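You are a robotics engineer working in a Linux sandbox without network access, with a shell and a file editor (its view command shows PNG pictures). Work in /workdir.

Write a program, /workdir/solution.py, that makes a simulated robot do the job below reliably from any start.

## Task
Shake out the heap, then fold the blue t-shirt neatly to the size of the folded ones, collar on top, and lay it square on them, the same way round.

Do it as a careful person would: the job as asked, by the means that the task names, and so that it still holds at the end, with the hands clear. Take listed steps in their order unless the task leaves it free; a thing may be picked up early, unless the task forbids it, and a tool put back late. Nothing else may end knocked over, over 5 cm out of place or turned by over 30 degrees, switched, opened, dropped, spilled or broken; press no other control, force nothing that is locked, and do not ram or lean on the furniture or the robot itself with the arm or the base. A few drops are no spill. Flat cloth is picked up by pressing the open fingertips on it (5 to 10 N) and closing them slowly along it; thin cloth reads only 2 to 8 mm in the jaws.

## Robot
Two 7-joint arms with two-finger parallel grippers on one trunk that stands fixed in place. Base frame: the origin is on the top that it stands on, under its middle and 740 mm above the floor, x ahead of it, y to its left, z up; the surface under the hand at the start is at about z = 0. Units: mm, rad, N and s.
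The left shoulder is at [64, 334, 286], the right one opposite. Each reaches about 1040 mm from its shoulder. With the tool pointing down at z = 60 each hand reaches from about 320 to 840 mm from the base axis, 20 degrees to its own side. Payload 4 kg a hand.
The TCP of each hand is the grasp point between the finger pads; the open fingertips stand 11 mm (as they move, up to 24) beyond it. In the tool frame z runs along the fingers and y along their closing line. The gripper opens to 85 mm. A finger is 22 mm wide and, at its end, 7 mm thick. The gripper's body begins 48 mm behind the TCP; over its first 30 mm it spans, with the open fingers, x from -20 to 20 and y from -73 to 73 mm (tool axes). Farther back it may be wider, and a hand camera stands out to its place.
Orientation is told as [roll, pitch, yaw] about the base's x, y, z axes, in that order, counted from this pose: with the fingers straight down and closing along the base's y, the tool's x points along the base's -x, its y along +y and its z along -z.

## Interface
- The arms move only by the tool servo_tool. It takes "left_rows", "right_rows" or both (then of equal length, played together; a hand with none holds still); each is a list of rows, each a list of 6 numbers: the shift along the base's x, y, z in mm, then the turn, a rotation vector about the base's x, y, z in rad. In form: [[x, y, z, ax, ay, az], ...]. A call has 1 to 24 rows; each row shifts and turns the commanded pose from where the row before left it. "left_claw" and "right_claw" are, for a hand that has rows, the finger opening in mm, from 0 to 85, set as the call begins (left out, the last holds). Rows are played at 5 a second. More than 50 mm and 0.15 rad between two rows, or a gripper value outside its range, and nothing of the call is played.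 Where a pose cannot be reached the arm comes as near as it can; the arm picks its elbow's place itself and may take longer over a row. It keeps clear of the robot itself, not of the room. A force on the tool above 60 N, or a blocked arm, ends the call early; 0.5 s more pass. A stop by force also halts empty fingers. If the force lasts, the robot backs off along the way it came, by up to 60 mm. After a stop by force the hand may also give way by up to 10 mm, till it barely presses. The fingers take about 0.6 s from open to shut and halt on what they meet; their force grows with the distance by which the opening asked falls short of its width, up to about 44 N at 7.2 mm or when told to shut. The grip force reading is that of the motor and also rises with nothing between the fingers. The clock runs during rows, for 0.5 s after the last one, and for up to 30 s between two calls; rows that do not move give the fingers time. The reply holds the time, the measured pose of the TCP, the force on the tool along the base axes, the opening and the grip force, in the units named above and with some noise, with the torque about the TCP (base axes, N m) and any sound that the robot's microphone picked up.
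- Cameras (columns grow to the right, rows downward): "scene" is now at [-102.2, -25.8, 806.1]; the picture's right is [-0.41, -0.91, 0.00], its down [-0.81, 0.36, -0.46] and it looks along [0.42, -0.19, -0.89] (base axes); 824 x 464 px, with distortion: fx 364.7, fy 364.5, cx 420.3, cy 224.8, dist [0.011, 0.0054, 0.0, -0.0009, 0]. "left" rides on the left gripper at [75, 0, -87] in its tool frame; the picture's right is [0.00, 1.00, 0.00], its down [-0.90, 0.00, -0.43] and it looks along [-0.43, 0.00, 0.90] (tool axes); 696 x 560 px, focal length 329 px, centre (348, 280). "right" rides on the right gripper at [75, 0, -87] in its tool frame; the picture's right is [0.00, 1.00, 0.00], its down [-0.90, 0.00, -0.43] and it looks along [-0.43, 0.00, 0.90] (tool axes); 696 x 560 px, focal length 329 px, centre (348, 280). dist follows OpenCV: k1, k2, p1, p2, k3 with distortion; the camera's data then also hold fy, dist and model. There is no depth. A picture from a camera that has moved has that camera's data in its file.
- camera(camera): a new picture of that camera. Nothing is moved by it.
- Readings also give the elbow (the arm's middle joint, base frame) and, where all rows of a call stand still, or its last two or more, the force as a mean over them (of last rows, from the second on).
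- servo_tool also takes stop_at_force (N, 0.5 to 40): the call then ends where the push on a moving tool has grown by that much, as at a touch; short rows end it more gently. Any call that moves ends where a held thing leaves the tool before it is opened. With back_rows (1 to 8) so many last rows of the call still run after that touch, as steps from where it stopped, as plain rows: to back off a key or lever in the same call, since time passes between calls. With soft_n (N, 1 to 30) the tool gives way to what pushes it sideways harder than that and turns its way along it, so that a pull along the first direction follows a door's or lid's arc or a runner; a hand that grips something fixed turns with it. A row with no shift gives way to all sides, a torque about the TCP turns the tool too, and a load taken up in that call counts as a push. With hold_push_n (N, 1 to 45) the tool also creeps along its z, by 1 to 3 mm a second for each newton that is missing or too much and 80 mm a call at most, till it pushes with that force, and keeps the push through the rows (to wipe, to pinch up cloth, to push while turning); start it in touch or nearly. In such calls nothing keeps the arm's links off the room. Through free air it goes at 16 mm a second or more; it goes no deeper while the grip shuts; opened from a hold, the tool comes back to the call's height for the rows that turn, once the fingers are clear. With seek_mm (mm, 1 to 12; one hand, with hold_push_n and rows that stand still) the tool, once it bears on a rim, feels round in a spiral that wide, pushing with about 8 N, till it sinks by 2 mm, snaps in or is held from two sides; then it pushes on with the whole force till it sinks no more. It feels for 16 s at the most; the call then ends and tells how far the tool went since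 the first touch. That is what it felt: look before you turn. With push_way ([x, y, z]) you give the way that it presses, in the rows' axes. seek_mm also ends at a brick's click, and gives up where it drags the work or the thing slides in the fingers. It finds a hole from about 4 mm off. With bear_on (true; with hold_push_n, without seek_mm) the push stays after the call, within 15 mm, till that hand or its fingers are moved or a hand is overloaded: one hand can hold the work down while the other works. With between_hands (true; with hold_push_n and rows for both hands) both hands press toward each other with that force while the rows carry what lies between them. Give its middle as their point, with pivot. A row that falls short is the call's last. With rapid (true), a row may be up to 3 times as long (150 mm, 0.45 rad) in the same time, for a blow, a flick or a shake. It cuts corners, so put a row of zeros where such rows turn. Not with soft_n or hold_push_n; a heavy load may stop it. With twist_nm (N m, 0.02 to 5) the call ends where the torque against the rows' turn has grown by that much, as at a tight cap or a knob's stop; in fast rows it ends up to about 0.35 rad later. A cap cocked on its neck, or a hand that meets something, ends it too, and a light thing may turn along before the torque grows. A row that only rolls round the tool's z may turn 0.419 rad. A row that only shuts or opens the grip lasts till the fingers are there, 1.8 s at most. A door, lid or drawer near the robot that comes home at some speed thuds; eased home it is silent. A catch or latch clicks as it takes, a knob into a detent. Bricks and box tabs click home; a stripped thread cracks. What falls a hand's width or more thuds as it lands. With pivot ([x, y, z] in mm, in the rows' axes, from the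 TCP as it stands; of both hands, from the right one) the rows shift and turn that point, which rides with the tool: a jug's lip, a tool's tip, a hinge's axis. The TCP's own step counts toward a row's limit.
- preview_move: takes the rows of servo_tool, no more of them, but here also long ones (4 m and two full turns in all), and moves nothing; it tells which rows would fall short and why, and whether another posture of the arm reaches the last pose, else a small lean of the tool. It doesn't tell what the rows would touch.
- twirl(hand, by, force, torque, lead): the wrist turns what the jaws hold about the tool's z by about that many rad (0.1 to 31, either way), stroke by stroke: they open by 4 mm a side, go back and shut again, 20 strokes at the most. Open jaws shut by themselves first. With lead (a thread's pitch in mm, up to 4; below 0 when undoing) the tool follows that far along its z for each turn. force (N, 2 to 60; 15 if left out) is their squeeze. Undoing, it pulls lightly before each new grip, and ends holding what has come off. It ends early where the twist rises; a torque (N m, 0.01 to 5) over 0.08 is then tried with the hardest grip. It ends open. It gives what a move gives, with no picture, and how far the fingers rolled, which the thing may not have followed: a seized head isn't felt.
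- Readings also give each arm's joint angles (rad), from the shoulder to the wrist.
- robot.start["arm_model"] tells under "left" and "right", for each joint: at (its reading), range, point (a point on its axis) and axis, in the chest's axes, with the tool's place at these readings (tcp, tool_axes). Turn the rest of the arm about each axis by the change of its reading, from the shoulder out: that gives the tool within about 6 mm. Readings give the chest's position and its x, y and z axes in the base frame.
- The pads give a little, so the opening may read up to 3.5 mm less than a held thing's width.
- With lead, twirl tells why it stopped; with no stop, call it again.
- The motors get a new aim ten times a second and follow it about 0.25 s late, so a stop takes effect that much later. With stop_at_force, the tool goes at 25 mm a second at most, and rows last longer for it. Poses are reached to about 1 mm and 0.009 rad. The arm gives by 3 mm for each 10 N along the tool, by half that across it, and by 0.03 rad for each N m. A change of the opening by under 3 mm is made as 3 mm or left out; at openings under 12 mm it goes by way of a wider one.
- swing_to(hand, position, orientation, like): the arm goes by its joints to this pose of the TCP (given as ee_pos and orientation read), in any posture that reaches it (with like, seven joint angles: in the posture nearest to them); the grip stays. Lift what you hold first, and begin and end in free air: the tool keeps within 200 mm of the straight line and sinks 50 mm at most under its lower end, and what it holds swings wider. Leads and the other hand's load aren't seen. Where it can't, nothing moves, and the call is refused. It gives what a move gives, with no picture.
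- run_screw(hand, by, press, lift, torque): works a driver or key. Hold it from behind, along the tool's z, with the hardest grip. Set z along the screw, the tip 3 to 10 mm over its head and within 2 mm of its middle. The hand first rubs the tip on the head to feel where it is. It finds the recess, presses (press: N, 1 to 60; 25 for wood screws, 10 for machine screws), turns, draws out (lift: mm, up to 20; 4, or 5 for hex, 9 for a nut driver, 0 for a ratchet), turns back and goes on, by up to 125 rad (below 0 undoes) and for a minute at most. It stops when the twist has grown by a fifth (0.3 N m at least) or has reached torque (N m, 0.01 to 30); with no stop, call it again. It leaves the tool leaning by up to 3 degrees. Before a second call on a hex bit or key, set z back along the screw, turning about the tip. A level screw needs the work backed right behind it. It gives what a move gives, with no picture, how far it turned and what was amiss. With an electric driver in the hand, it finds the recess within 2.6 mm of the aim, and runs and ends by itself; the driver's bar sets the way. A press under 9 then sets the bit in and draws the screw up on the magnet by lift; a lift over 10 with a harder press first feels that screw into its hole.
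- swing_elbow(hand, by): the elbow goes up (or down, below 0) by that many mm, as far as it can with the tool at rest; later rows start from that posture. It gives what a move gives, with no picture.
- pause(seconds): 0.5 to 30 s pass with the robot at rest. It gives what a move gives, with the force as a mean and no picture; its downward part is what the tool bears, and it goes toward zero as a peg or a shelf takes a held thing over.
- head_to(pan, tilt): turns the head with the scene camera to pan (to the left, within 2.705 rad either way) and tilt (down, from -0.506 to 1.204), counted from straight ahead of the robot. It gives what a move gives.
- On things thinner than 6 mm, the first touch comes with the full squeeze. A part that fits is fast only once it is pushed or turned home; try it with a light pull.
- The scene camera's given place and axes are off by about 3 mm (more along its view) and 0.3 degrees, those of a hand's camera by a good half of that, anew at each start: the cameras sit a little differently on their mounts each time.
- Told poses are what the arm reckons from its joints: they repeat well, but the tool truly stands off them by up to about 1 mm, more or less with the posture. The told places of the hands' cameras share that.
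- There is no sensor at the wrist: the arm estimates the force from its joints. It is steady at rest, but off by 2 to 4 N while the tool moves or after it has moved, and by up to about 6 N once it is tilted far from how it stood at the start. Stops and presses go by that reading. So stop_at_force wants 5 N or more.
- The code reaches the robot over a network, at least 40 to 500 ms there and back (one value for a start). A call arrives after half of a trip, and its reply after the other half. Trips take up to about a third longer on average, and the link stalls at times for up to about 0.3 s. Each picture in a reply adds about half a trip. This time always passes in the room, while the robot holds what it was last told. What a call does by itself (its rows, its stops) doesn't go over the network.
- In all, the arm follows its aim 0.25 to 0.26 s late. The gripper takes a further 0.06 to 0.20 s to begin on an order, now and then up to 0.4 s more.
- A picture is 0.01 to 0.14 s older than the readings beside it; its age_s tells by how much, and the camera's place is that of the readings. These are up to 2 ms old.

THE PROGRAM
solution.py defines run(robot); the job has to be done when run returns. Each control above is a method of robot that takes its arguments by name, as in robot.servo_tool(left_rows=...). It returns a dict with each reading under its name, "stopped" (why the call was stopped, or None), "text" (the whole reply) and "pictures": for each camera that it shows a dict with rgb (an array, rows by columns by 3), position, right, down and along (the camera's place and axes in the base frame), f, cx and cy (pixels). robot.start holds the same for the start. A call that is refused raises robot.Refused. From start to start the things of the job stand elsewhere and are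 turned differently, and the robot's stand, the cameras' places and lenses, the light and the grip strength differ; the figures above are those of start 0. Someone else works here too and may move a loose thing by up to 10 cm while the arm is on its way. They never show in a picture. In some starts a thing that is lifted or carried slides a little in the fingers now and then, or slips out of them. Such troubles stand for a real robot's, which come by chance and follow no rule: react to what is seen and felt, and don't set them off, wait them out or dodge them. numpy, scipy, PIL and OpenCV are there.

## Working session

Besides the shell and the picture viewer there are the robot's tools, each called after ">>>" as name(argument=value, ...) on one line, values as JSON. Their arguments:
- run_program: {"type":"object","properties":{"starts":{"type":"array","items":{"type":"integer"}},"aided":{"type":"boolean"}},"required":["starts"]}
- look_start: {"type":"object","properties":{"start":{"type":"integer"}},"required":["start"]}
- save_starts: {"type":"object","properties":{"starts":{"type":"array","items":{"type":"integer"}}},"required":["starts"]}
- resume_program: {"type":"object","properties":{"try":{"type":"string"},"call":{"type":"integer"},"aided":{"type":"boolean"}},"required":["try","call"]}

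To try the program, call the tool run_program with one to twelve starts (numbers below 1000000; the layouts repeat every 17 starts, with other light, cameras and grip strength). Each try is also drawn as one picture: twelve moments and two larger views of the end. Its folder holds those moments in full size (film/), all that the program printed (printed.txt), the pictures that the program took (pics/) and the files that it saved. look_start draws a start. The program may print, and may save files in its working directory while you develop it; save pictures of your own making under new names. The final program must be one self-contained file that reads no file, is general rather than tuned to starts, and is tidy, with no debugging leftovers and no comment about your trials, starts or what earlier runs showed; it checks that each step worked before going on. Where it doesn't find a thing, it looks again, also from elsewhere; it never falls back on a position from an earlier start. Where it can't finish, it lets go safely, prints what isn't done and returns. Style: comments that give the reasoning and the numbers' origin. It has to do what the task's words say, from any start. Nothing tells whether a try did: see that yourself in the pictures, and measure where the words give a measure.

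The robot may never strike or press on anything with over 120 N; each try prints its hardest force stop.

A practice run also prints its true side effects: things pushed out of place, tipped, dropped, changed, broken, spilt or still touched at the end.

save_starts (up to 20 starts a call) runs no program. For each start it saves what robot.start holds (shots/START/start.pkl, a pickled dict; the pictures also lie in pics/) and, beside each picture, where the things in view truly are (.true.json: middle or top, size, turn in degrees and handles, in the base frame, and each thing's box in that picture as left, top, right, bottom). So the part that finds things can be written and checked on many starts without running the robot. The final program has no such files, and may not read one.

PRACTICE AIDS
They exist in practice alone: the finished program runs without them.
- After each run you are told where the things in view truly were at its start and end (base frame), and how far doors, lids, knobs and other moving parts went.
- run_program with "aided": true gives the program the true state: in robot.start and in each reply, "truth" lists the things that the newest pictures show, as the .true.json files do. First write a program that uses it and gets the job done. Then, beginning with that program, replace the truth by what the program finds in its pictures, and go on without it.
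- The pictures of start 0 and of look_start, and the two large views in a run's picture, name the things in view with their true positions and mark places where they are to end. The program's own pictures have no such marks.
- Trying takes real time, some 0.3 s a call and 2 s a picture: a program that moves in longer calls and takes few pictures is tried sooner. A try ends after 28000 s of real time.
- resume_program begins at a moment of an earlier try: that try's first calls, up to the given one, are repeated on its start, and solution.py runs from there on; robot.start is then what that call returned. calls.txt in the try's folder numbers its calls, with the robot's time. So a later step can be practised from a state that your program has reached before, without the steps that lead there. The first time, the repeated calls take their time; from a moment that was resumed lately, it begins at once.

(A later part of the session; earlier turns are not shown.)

View /tmp/a.png

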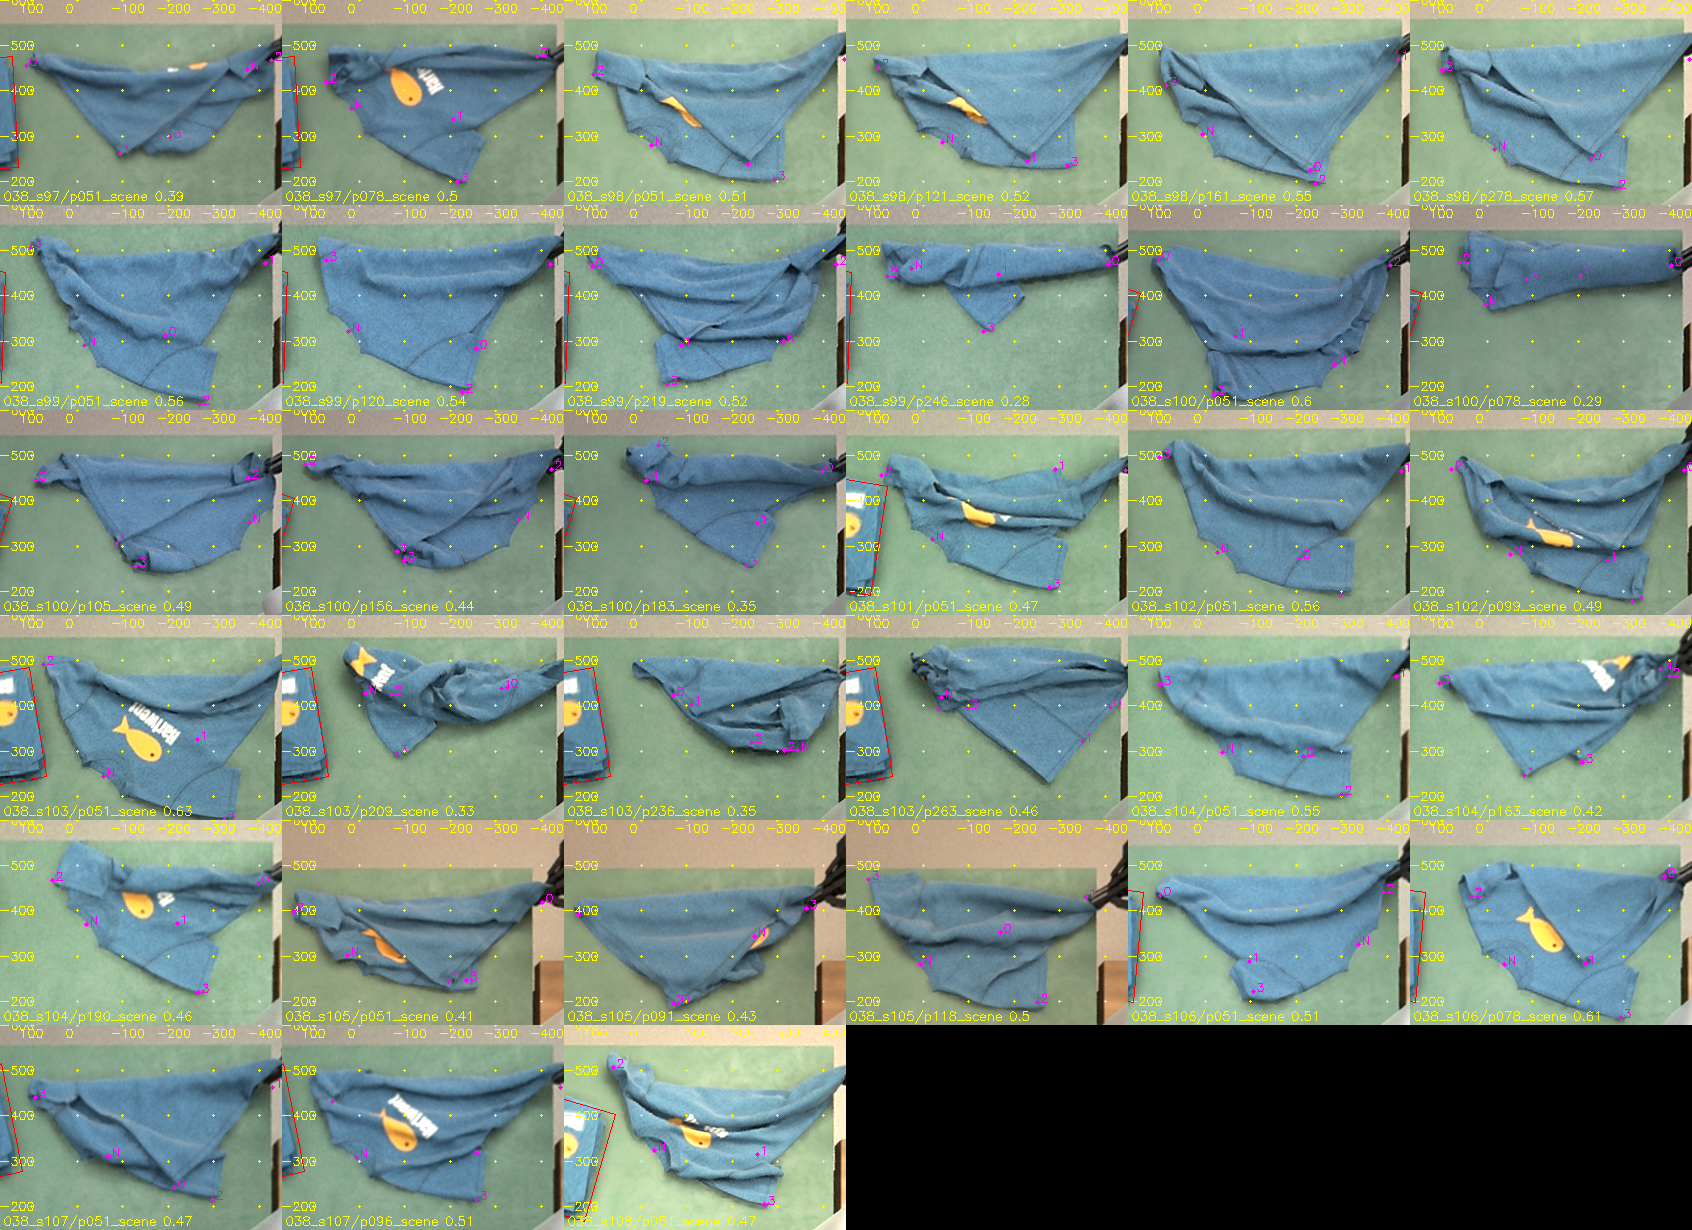

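```bash
cd /workdir && python3 dev/seq2.py 038_start98:0 038_start101:0 038_start102:0 038_start107:0; python3 dev/hang.py 038 | grep -E "^038 [0-9]+ 0"
```

```text
038 97 0 B span 350 rise  49 op 3.0 4.8|hemlow  -36   -2 -256|hemtop   10   25   -2|N  -10   51 -211|tiplow   41  -50 -456|tiptop  -28   -8  -33| ang   7.1 miss 10 23  0 uL 182
038 98 0 B span 350 rise  49 op 3.3 3.3|hemlow  -12    7 -234|hemtop   -7  -28   33|N  -29   52 -216|tiplow   20  -51 -467|tiptop  -26   -3  -54| ang  32.7 miss 16 90 55 uL 205
038 98 0 B span 350 rise  49 op 2.0 3.3|hemlow    5   -7 -208|hemtop   -4  -37   25|N  -25   41 -218|tiplow   19  -69 -460|tiptop  -21   -4  -58| ang  26.0 miss 12 102  3 uL 176
038 98 0 F span 362 rise  49 op 2.0 1.7|hemlow   86    2 -248|hemtop   -1  -18    8|N  -21   57 -203|tiplow    4  -47 -466|tiptop  -35    2  -49| ang  12.8 miss 20 61 10 uL 207
038 98 0 F span 350 rise  49 op 2.3 2.0|hemlow   12  -57 -262|hemtop   -4  -28   13|N  -19   51 -210|tiplow   16  -44 -452|tiptop  -40  -21  -24| ang  10.2 miss  4 12 25 uL 194
038 99 0 F span 374 rise  49 op 1.7 2.5|hemlow   22  -53 -237|hemtop   -5  -19   22|N  -22   46 -212|tiplow   13  -91 -453|tiptop  -40    5  -51| ang  13.8 miss  6 15  4 uL 208
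038 100 0 B span 350 rise  49 op 1.7 4.0|hemlow  -24   -6 -237|hemtop   -3   25   15|N   11   27 -215|tiplow   24  -90 -458|tiptop  -19   -9  -55| ang   8.7 miss 22 40  0 uL 153
038 101 0 B span 350 rise  49 op 2.6 3.2|hemlow   39   -4 -246|hemtop   -2  -18    8|N  -26   60 -214|tiplow   33  -34 -469|tiptop  -16    1  -42| ang  20.5 miss  3 67 35 uL 215
038 102 0 B span 350 rise  49 op 1.5 2.5|hemlow    8  -74 -200|hemtop   -9  -57    0|N  -20   20 -217|tiplow   39 -104 -456|tiptop  -18   -2  -54| ang  24.5 miss 11 49 14 uL 210
038 103 0 B span 356 rise  49 op 2.3 2.3|hemlow    9  -39 -252|hemtop   -4  -27    7|N   -2   58 -209|tiplow   22  -47 -461|tiptop  -25    2  -29| ang  10.3 miss  2 29  0 uL 193
038 104 0 F span 350 rise  49 op 3.3 2.0|hemlow  -39  -55 -259|hemtop   -7  -21   27|N   -6   37 -221|tiplow   32  -83 -475|tiptop  -11   -1  -46| ang   6.5 miss  4 26  0 uL 201
038 104 0 B span 350 rise  49 op 2.6 3.6|hemlow    9  -35 -262|hemtop   -5   23    7|N    6   34 -213|tiplow   46  -77 -454|tiptop  -31  -12  -53| ang   4.6 miss  9 68  0 uL 163
038 105 0 F span 350 rise  49 op 3.2 2.4|hemlow   -8  332   43|hemtop   -8  -20   45|N   13 -151 -446|tiplow  -41  -12 -383|tiptop   51 -358 -371| ang  -3.5 miss 128 139  0 uL  56
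038 105 0 F span 350 rise  49 op 3.2 2.8|hemlow   16  -29 -286|hemtop   16    5   -8|N    1   29 -204|tiplow   30  -83 -455|tiptop  -27   -8  -59| ang   4.7 miss  5 36 11 uL 182
038 106 0 B span 350 rise  49 op 1.6 3.9|hemlow   23  -47 -292|hemtop   13   19   -6|N   -1   31 -220|tiplow   15  -93 -467|tiptop  -27   -6  -35| ang  12.8 miss  2 37  9 uL 217
038 107 0 F span 350 rise  49 op 2.0 2.0|hemlow  -11    3 -242|hemtop   -6  -24   20|N  -27   42 -209|tiplow   25  -71 -464|tiptop  -43  -15  -43| ang  27.1 miss 17 115  0 uL 189
038 107 0 B span 350 rise  49 op 2.8 2.5|hemlow   -7  -39 -253|hemtop   -6  -22   22|N   17   61 -187|tiplow   40  -43 -437|tiptop  -34    8  -42| ang   8.8 miss  2 37  3 uL 188
038 108 0 B span 357 rise  49 op 2.0 2.8|hemlow    3  -40 -269|hemtop   -4  -21   10|N  -28   53 -217|tiplow   31  -45 -467|tiptop  -33   -3  -29| ang   7.6 miss  2 20  0 uL 208
```

View /tmp/a.png

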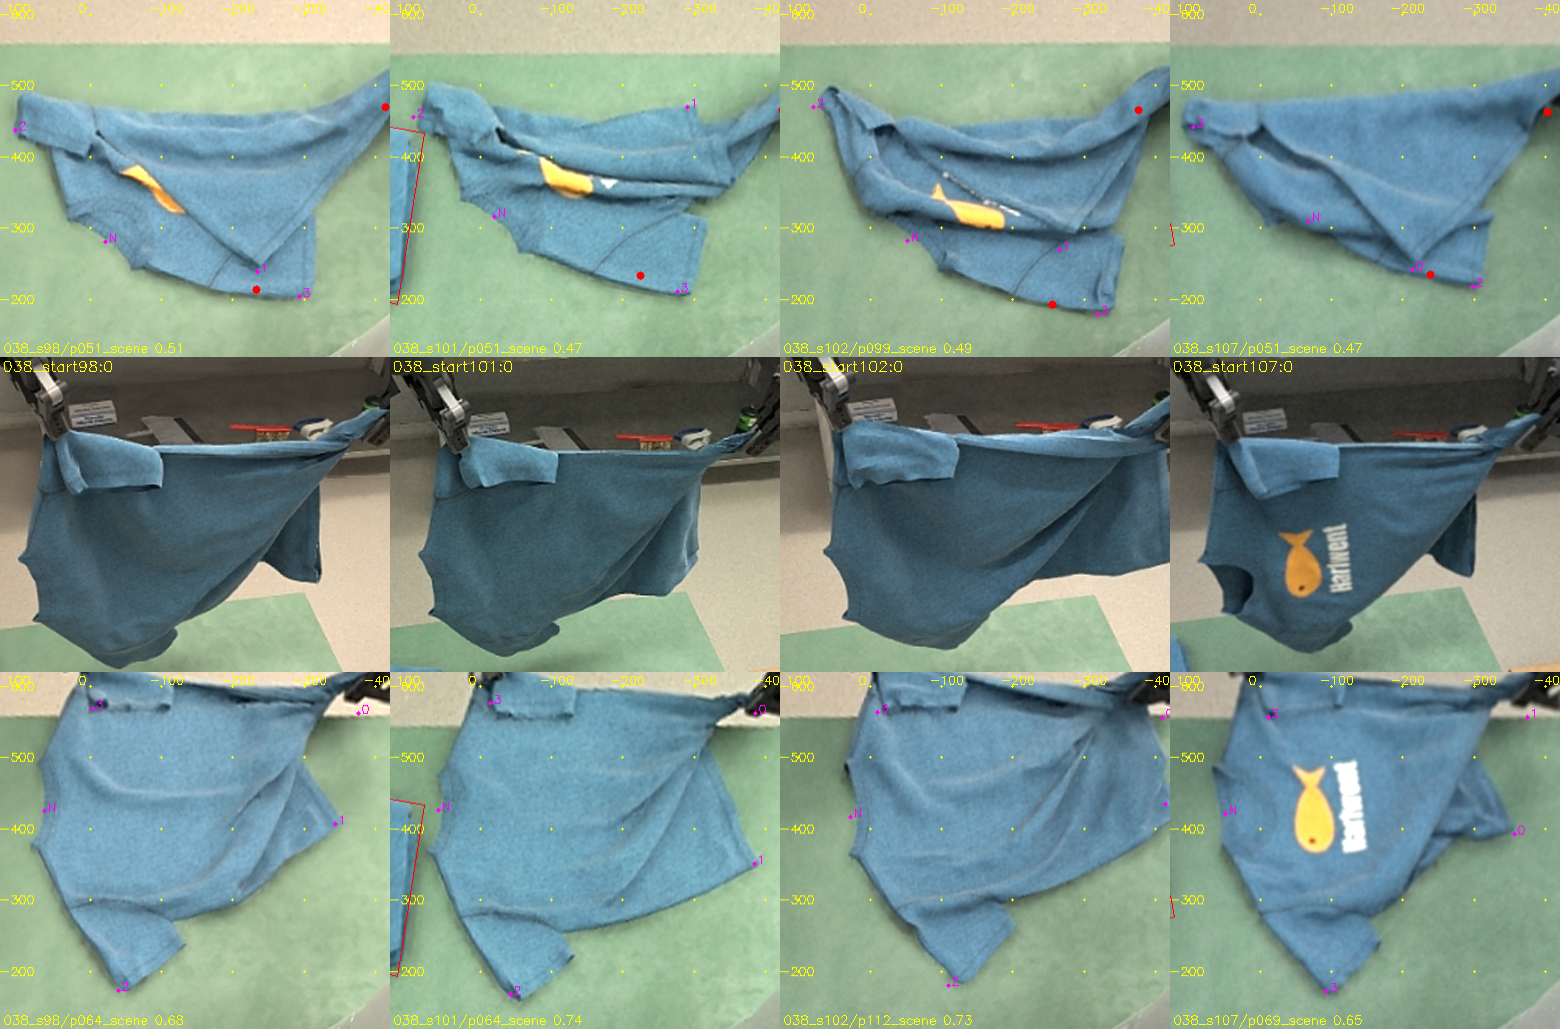

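```bash
cd /workdir && wc -l src/*.py dev/tail.py && cat src/a_core.py
```

```text
  356 src/a_core.py
  142 src/b_shape.py
  518 src/c_job.py
   69 dev/tail.py
 1085 total
import cv2
import numpy as np
from scipy import ndimage, optimize
from scipy.spatial.transform import Rotation

HANDS = ('left', 'right')
OTHER = {'left': 'right', 'right': 'left'}
SIDE = {'left': 1.0, 'right': -1.0}
UP = np.array([0.0, 0.0, 1.0])
LEVEL_TOOL = np.diag([-1.0, 1.0, -1.0])
ELBOW_UP = [-0.5, 0.5, -0.5, 1.5, -0.3, 1.3, 1.6]
EMPTY = 0.6
TIP = 24.0
HAND_CAMERA = np.array([75.0, 0.0, -87.0 - TIP])


class Trouble(Exception):
    """A step did not work; the shirt has to be put down and looked at again."""


def unit(v):
    v = np.asarray(v, float)
    return v / np.linalg.norm(v)


def at(xy, z):
    return np.array([xy[0], xy[1], z], float)


def frame(fingers, camera):
    z = unit(fingers)
    x = unit(np.asarray(camera, float) - z * np.dot(camera, z))
    return np.stack([x, np.cross(z, x), z], 1)


def heading(angle):
    return np.array([np.cos(angle), np.sin(angle)])


def bearing(way):
    return np.degrees(np.arctan2(way[1], way[0]))


def downward(azimuth, tilt=0.0):
    """Fingers down, camera on the side of azimuth, wrist leaning away from that side (degrees)."""
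    side = at(heading(np.radians(azimuth)), 0)
    return frame(np.sin(np.radians(tilt)) * side - np.cos(np.radians(tilt)) * UP, side)


def inward(hand, tilt, ahead=0.0):
    """Camera toward the other arm; the wrist leans outward by tilt and away from the robot by ahead (degrees)."""
    lean = np.tan(np.radians([ahead, SIDE[hand] * tilt]))
    return frame(-at(lean, 1), [0, -SIDE[hand], 0])


def between(a, b):
    return np.r_[b[0] - a[0], Rotation.from_matrix(b[1] @ a[1].T).as_rotvec()]


def tcp(pose):
    return pose[0] - TIP * pose[1][:, 2], pose[1]


def subdivide(paths, step, turn=0.13):
    """Cuts the hands' paths into equally many rows. A pose without an orientation keeps the one before."""
    lines = {hand: path[:1] for hand, path in paths.items()}
    for poses in list(zip(*paths.values()))[1:]:
        legs = {}
        for hand, (p, r) in zip(paths, poses):
            legs[hand] = between(lines[hand][-1], (np.asarray(p, float), lines[hand][-1][1] if r is None else r))
        count = max(max(np.linalg.norm(d[:3]) / step, np.linalg.norm(d[3:]) / turn) for d in legs.values())
        count = max(1, int(np.ceil(count)))
        for hand, leg in legs.items():
            p, r = lines[hand][-1]
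            lines[hand] += [(p + k * leg[:3], Rotation.from_rotvec(k * leg[3:]).as_matrix() @ r)
                            for k in np.arange(1, count + 1) / count]
    return lines


def lean_table():
    angle, around = np.meshgrid(np.radians(np.arange(0, 80, 1.5)), np.radians(np.arange(0, 360, 15)), indexing='ij')
    return Rotation.from_rotvec((angle[..., None] * np.dstack([np.cos(around), np.sin(around), 0 * around])).reshape(-1, 3))


LEANS = lean_table().as_matrix()


class Arms:
    def __init__(self, robot):
        self.robot = robot
        self.last = robot.start
        self.aim = {h: self.pose(h) for h in HANDS}
        self.holding = set()
        model = robot.start['arm_model']
        self.shoulder = {h: np.add(model[h]['point'][1], robot.start['chest position']) for h in HANDS}
        chain = model['left']['point'][1::2] + [model['left']['tcp']]
        self.links = np.linalg.norm(np.diff(chain, axis=0), axis=1) + [0, 0, TIP]

    def pose(self, hand):
        turn = Rotation.from_euler('xyz', self.last[hand + '_orientation']).as_matrix() @ LEVEL_TOOL
        return self.last[hand + '_ee_pos'] + TIP * turn[:, 2], turn

    def place(self, hand):
        return self.pose(hand)[0]

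    def has_cloth(self, hand):
        return self.last[hand + '_opening'] > EMPTY

    def check_hold(self):
        empty = {hand for hand in self.holding if not self.has_cloth(hand)}
        self.holding -= empty
        if empty:
            raise Trouble(f'the cloth left the {" and the ".join(empty)} hand')

    def reachable(self, hand, place, turns):
        """The first of these orientations in which the arm gets to the place with its elbow up."""
        upper, fore, tool = self.links
        fingers = turns[:, :, 2]
        line = place - tool * fingers - self.shoulder[hand]
        reach = np.linalg.norm(line, axis=1, keepdims=True)
        along = line / reach
        up = UP - along * along[:, 2:]
        up /= np.linalg.norm(up, axis=1, keepdims=True)
        part = (reach ** 2 + upper ** 2 - fore ** 2) / (2 * reach)
        forearm = (line - part * along - np.sqrt(np.maximum(upper ** 2 - part ** 2, 0)) * up) / fore
        fits = (reach[:, 0] > 295) & (reach[:, 0] < 705) & ((forearm * fingers).sum(1) > np.cos(1.88))
        if not fits.any():
            raise Trouble(f'{place.round()} is out of the {hand} arm\'s reach')
        return turns[np.argmax(fits)]

    def commanded(self, hand):
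        (p, r), (q, s) = self.pose(hand), self.aim[hand]
        near = np.linalg.norm(p - q) < 5 and Rotation.from_matrix(r @ s.T).magnitude() < 0.03
        return (q, s) if near else (p, r)

    def move(self, paths, claw=None, step=45.0, slack=15.0, **options):
        poses = subdivide({h: [self.commanded(h)] + path for h, path in paths.items()}, step)
        poses = {h: line[:1] + [(p, self.reachable(h, p, r @ LEANS)) for p, r in line[1:]] for h, line in poses.items()}
        poses = subdivide(poses, step + 1, 0.148)
        if claw is not None:
            options.update({hand + '_claw': claw for hand in paths})
        for first in range(0, len(next(iter(poses.values()))) - 1, 24):
            parts = {h: line[first:first + 25] for h, line in poses.items()}
            rows = {h + '_rows': [between(tcp(a), tcp(b)).tolist() for a, b in zip(part, part[1:])]
                    for h, part in parts.items()}
            self.last = self.robot.servo_tool(**rows, **options)
            self.aim.update({h: part[-1] for h, part in parts.items()})
            if self.last['stopped']:
                raise Trouble(f'a move was stopped: {self.last["stopped"]}')
            self.check_hold()
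            for hand in paths:
                if np.linalg.norm(self.place(hand) - self.aim[hand][0]) > slack:
                    raise Trouble(f'the {hand} hand fell short of {self.aim[hand][0].round()}')

    def go(self, hand, place, turn=None, **options):
        self.move({hand: [(place, turn)]}, **options)

    def still(self, hands, count, claw=None, **options):
        options.update({hand + '_rows': [[0.0] * 6] * count for hand in hands})
        if claw is not None:
            options.update({hand + '_claw': claw for hand in hands})
        self.last = self.robot.servo_tool(**options)

    def close(self, hand):
        self.still([hand], 1, claw=0)
        if self.has_cloth(hand):
            self.holding.add(hand)
        return hand in self.holding

    def open(self, hands, claw):
        self.holding -= set(hands)
        self.still(hands, 1, claw=claw)

    def upright(self, hand, spot, azimuth, lean):
        """How to stand over a spot with both fingertips level and the camera about at azimuth (degrees)."""
        options = sorted(((yaw, tilt) for yaw in range(-90, 91, 15) for tilt in range(-45, 46, 3)),
                         key=lambda o: abs(o[0]) + abs(o[1] - lean))
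        turns = np.array([downward(azimuth + yaw, tilt) for yaw, tilt in options])
        return self.reachable(hand, at(spot, 3), turns)

    def pinch(self, spots, middle, lean=9, stack=0):
        """Takes flat cloth at hand: (place, azimuth of the camera). After a miss it tries nearer to middle."""
        places = [p for p, _ in spots.values()]
        if len(places) == 2 and np.linalg.norm(places[0] - places[1]) < 100:
            raise Trouble('the hands would come too near each other')
        for claw, push in ((32, 6), (40, 8), (48, 10)):
            turns = {h: self.upright(h, p, azimuth, lean) for h, (p, azimuth) in spots.items()}
            low = {h: stack + 3 + 11 * abs(turn[2, 0]) for h, turn in turns.items()}
            self.move({h: [(at(p, low[h] + z), turns[h]) for z in (80, 32, 14, 0)] for h, (p, _) in spots.items()}, claw=claw)
            self.still(spots, 3, hold_push_n=push, push_way=[0, 0, -1])
            self.still(spots, 3, claw=0, hold_push_n=push, push_way=[0, 0, -1])
            self.holding |= {h for h in spots if self.last[h + '_opening'] > 1.5}
            spots = {h: (p + 7 * unit(middle - p), azimuth) for h, (p, azimuth) in spots.items() if h not in self.holding}
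            if not spots:
                return
            self.open(spots, claw)
            self.move({h: [(self.place(h) + 60 * UP, None)] for h in spots})
        raise Trouble('the cloth could not be pinched')

    def shake(self, mm):
        rows = [[0, 0, k * mm, 0, 0, 0] for k in (-1, 0, 1, 0, -1, 0, 1, 0)]
        self.last = self.robot.servo_tool(rapid=True, **{hand + '_rows': rows for hand in self.holding})
        self.check_hold()

    def let_go(self, hands, claw=28):
        self.open(hands, claw)
        self.move({h: [(self.place(h) - 30 * self.pose(h)[1][:, 2], None), (self.place(h) + 130 * UP, None)]
                   for h in hands})

    def swing(self, hand, place, turn):
        turn = self.reachable(hand, place, turn @ LEANS)
        angles = Rotation.from_matrix(turn @ LEVEL_TOOL).as_euler('xyz')
        try:
            self.last = self.robot.swing_to(hand=hand, position=tcp((place, turn))[0].tolist(),
                                            orientation=angles.tolist(), like=ELBOW_UP)
            self.aim[hand] = (np.asarray(place, float), turn)
        except self.robot.Refused:
            self.go(hand, place, turn)


def disc(radius):
    return cv2.getStructuringElement(cv2.MORPH_ELLIPSE, (2 * radius + 1, 2 * radius + 1))


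def opened(mask, radius):
    return cv2.morphologyEx(mask.astype(np.uint8), cv2.MORPH_OPEN, disc(radius)) > 0


def closed(mask, radius):
    return cv2.morphologyEx(mask.astype(np.uint8), cv2.MORPH_CLOSE, disc(radius)) > 0


def blobs(mask, least):
    labels, count = ndimage.label(mask)
    sizes = np.bincount(labels.ravel())[1:]
    return [labels == k + 1 for k in np.argsort(-sizes) if sizes[k] >= least]


def largest(mask, name):
    found = blobs(mask, 1000)
    if not found:
        raise Trouble(f'{name} is not seen')
    return found[0]


SHIRT_STEP = np.array([0.18, 0.355])
CELL = 2.0
CORNER = np.array([-60.0, -640.0])
PLAN = CORNER + CELL * np.moveaxis(np.mgrid[0:400, 0:720], 0, -1)
X, Y = PLAN[..., 0], PLAN[..., 1]


def lookup(plan, points, outside=0.0):
    cells = np.moveaxis((np.asarray(points) - CORNER) / CELL, -1, 0)
    return ndimage.map_coordinates(plan.astype(np.float32), cells, order=1, cval=outside)


def grown(mask, mm):
    return ndimage.distance_transform_edt(~mask) * CELL <= mm


class View:
    def __init__(self, picture, table_hue=None, shift=(0, 0)):
        self.picture = picture
        self.origin = picture['position'] + at(shift, 0)
        self.axes = np.array([picture['right'], picture['down'], picture['along']], float)
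        light = np.log(cv2.GaussianBlur(picture['rgb'].astype(np.float32), (0, 0), 1.0) + 4)
        self.light = light.mean(2)
        self.clipped = light > np.log(250)
        self.hue = np.stack([light[..., 1] - light[..., 0], light[..., 2] - light[..., 1]], -1)
        if table_hue is not None:
            self.shade(table_hue)

    def shade(self, table_hue):
        green, blue = np.moveaxis(self.hue - table_hue.astype(np.float32), -1, 0)
        self.blue = np.minimum(green + blue - SHIRT_STEP.sum() / 2, np.minimum(green + 0.04, blue - 0.1) * 2)
        glare = self.hue.sum(2) - max(table_hue.sum(), 0) - 0.15
        self.blue = np.where(self.clipped[..., 1] | self.clipped[..., 2], glare, self.blue)
        self.table = (np.abs(green) < 0.11) & (np.abs(blue) < 0.12)

    def pixels(self, points):
        p = self.picture
        x, y, depth = np.moveaxis((points - self.origin) @ self.axes.T, -1, 0)
        x, y = x / np.maximum(depth, 1.0), y / np.maximum(depth, 1.0)
        if p.get('dist') is not None:
            k1, k2, p1, p2, k3 = p['dist']
            r = np.minimum(x * x + y * y, 4.0)
            x, y = x * k + 2 * p1 * x * y + p2 * (r + 2 * x * x), y * k + p1 * (r + 2 * y * y) + 2 * p2 * x * y
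        u = np.where(depth > 1, p['cx'] + p['f'] * x, -1e4)
        return u, p['cy'] + p.get('fy', p['f']) * y, depth

    def sample(self, image, points, outside):
        u, v, _ = self.pixels(points)
        return ndimage.map_coordinates(image.astype(np.float32), [v, u], order=1, cval=outside)

    def plan(self, image, z=0.0, outside=0.0):
        return self.sample(image, np.dstack([PLAN, np.full(X.shape, z)]), outside)

    def table_top(self):
        return largest(opened(self.plan(self.table) > 0.5, 3), 'the table')

    def cloth(self):
        return ndimage.binary_fill_holes(closed(opened(self.blue > 0, 1), 2))

    def hanging(self):
        """The cloth that comes into the picture from above."""
        cloth = self.cloth()
        top = np.zeros_like(cloth)
        top[:3] = cloth[:3]
        return ndimage.binary_propagation(top, mask=cloth)

    def off(self, mask, points):
        gap = self.sample(ndimage.distance_transform_edt(~mask), points, 1e3)
        return gap * self.pixels(points)[2] / self.picture['f']

    def printed(self):
        """The print: whatever is ringed by the shirt's blue and is lighter than it."""
        cloth = self.cloth()
        if not cloth.any():
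            return cloth
        return cloth & (self.blue < -0.05) & ((self.light > np.median(self.light[cloth]) + 0.15) | self.clipped[..., 0])


class Eyes:
    def __init__(self, robot):
        self.robot = robot
        self.table_hue = {}
        self.shift = {}
        self.head = None

    def look(self, camera):
        picture = self.robot.camera(camera=camera)['pictures'][camera]
        return View(picture, self.table_hue.get(camera), self.shift.get(camera, (0, 0)))

    def scene(self, pan, tilt):
        if self.head != (pan, tilt):
            self.robot.head_to(pan=pan, tilt=tilt)
            self.head = (pan, tilt)
        return self.look('scene')

    def calibrate(self, camera, view, table):
        u, v, _ = view.pixels(np.c_[PLAN[table], np.zeros(table.sum())])
        rows, columns = view.light.shape
        free = rows if camera == 'scene' else 0.55 * rows
        seen = (u >= 0) & (u < columns) & (v >= 0) & (v < free)
        pixels = v[seen].astype(int), u[seen].astype(int)
        hues, sound = view.hue[pixels], ~view.clipped[pixels].any(1)
        hues = hues[sound] if sound.mean() > 0.5 else hues[hues[:, 0] > -hues[:, 1] - 0.2]
        hue = np.median(hues, 0)
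        for _ in range(3):
            hue = np.median(hues[np.abs(hues - hue).max(1) < 0.12], 0)
        self.table_hue[camera] = hue
        view.shade(hue)
```

```bash
cd /workdir && cat src/b_shape.py
```

```text
# Half of the flat shirt's outline: across from the middle, and down from the collar's corners.
OUTLINE = np.array([[0, 15], [30, 12], [57, 0], [155, 49], [215, 88], [272, 134], [209, 225], [168, 205],
                    [163, 478], [0, 478]], float)
LENGTH = OUTLINE[-1, 1]
SLEEVE_GRIP = np.array([208.0, 98.0])
HOLD = 12.0


def box_of(mask):
    (x, y), (a, b), angle = cv2.minAreaRect(PLAN[mask].astype(np.float32))
    return np.array([x, y]), np.array([a, b]), np.radians(angle)


def area(mask):
    return mask.sum() * CELL ** 2


def filled(mask):
    return area(mask) / box_of(mask)[1].prod()


def depth_in(mask):
    """Signed distance from the mask's edge in mm, above zero inside."""
    inside, outside = ndimage.distance_transform_edt(mask), ndimage.distance_transform_edt(~mask)
    return CELL * np.where(mask, inside - 0.5, 0.5 - outside)


def corner(mask, region, way, inset):
    """A point of the mask in the region, inset from its edge, as far as it gets in the direction way."""
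    points = PLAN[(depth_in(mask) >= inset) & region]
    if not len(points):
        raise Trouble('no cloth where a corner should be')
    reach = points @ unit(way)
    return points[reach > reach.max() - 2].mean(0)


class Axes:
    """A shirt's own frame on the table: u across it, v from the collar to the hem."""

    def __init__(self, origin, angle):
        self.origin, self.angle = np.asarray(origin, float), angle
        self.u, self.v = heading(angle), heading(angle - np.pi / 2)

    def out(self, points):
        return self.origin + np.asarray(points, float) @ np.array([self.u, self.v])

    def into(self, points):
        return (np.asarray(points, float) - self.origin) @ np.array([self.u, self.v]).T


def along_line(corners, step=6.0):
    parts = [np.linspace(a, b, max(2, int(np.linalg.norm(b - a) / step)), endpoint=False)
             for a, b in zip(corners[:-1], corners[1:])]
    return np.concatenate(parts)


NEAR = np.array([-1, 1])
SLEEVE_EDGE = along_line(np.concatenate([[[90, 16]], OUTLINE[3:6], [[235, 188]]]), 4.0) * NEAR
NECK_EDGE = along_line(np.concatenate([[[-80, 12]], OUTLINE[2:0:-1] * NEAR, OUTLINE[:3], [[80, 12]]]), 3.0)
COLLAR_EDGE = along_line(np.concatenate([[[-140, 42]], OUTLINE[2:0:-1] * NEAR, OUTLINE[:3], [[95, 19]]]))
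NEAR_CORNER = OUTLINE[8] * NEAR
NEAR_EDGE = along_line(np.array([[-167, 250], NEAR_CORNER, [60, LENGTH]]))


def fit_edge(mask, points, angles, anchor, region):
    """Lays points of the outline along the mask's edge. Gives their frame and how far each one misses it."""
    depth = depth_in(mask)
    inner = points + 12 * (np.array([0, 150]) - points) / np.linalg.norm([0, 150] - points, axis=1, keepdims=True)
    places = PLAN[::2, ::2][((np.abs(depth) < 5) & region)[::2, ::2]]
    if not len(places):
        raise Trouble('the shirt has no edge where it was laid')
    found = []
    for angle in np.radians(angles):
        turned = Axes([0, 0], angle)
        origins = places - turned.out(anchor)
        miss = np.minimum(np.abs(lookup(depth, origins[:, None] + turned.out(points), -99)), 15).mean(1)
        miss += 15 * (lookup(depth, origins[:, None] + turned.out(inner), -99) < 0).mean(1)
        found.append((miss.min(), *origins[miss.argmin()], 100 * angle))
    rough = np.array(min(found)[1:])

    def placed(shift):
        return Axes((rough + shift)[:2], (rough + shift)[2] / 100)

    def misses(shift):
        return lookup(depth, placed(shift).out(points), -99)
    shift = optimize.least_squares(misses, np.ones(3), loss='cauchy', f_scale=3, diff_step=0.1).x
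    return placed(shift), misses(shift)


def free_sleeve(shirt):
    """The frame of a shirt that lies along its diagonal with a sleeve toward the robot, else None."""
    axes, misses = fit_edge(shirt, SLEEVE_EDGE, np.arange(19, 76, 4), OUTLINE[5] * NEAR, X < X[shirt].min() + 50)
    print('diagonal', np.minimum(np.abs(misses), 15).mean(), axes.origin, np.degrees(axes.angle), area(shirt))  # dbg
    return axes if np.minimum(np.abs(misses), 15).mean() < 2.6 and 20 < np.degrees(axes.angle) < 65 else None


def neck_offset(mask, axes):
    """How far along u the collar lies off the frame's middle line."""
    shifts = np.moveaxis(np.mgrid[-50:51:2, -24:25:2], 0, -1).reshape(-1, 2)
    misses = np.abs(lookup(depth_in(mask), axes.out(shifts[:, None] + NECK_EDGE), -99))
    return shifts[np.minimum(misses, 10).mean(1).argmin(), 0]


def table_corner(top):
    """Where the table's far edge (x) meets its right one (y)."""
    far, right = np.where(top, X, -1e3).max(0), np.where(top, Y, 1e3).min(1)
    rough = np.percentile(far[top.any(0)], 70), np.percentile(right[top.any(1)], 30)
    return np.array([np.median(far[np.abs(Y[0] - rough[1] - 115) < 85]),
                     np.median(right[np.abs(X[:, 0] - rough[0] + 90) < 60])])


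def profile(mask, axes):
    """A folded shirt's two ends along v, and its two sides along u in rows 20 mm apart."""
    u, v = axes.into(PLAN[mask]).T
    rows = np.arange(v.min() + 30, v.max() - 12, 20)
    if len(rows) < 6:
        raise Trouble('the folded shirt is not seen whole')
    sides = np.array([(row.min(), row.max()) for row in (u[np.abs(v - k) < 3] for k in rows)])
    print('outline v', v.min().round(), v.max().round(), '\n   near', sides[:, 0].round(), '\n   far ', sides[:, 1].round())  # dbg
    return (v.min(), v.max()), rows, sides


def centred(mask, axes):
    """The frame on a folded shirt's middle line, from the collar on; its length and its widths."""
    (start, end), rows, sides = profile(mask, axes)
    slope, offset = np.polyfit(rows[1:], sides[1:].mean(1), 1)
    return Axes(axes.out([offset + slope * start, start]), axes.angle + np.arctan(slope)), end - start, np.ptp(sides, axis=1)


def end_corners(mask, axes, inset):
    """Spots (u, v) in the two corners at the end that lies away from the collar."""
    u, v = axes.into(PLAN[mask]).T
    band = u[np.abs(v - v.max() + 45) < 8]
    inset = min(inset, (np.ptp(band) - 108) / 2)
    if inset < 0:
        raise Trouble('the end is too narrow for both hands')
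    spots = {}
    for hand, across in (('left', band.min() + inset), ('right', band.max() - inset)):
        edge = min(v[np.abs(u - across - k) < 3].max() for k in (-inset / 2 * SIDE[hand], 10 * SIDE[hand]))
        spots[hand] = np.array([across, edge - HOLD])
    print('corners', spots)  # dbg
    return spots
```

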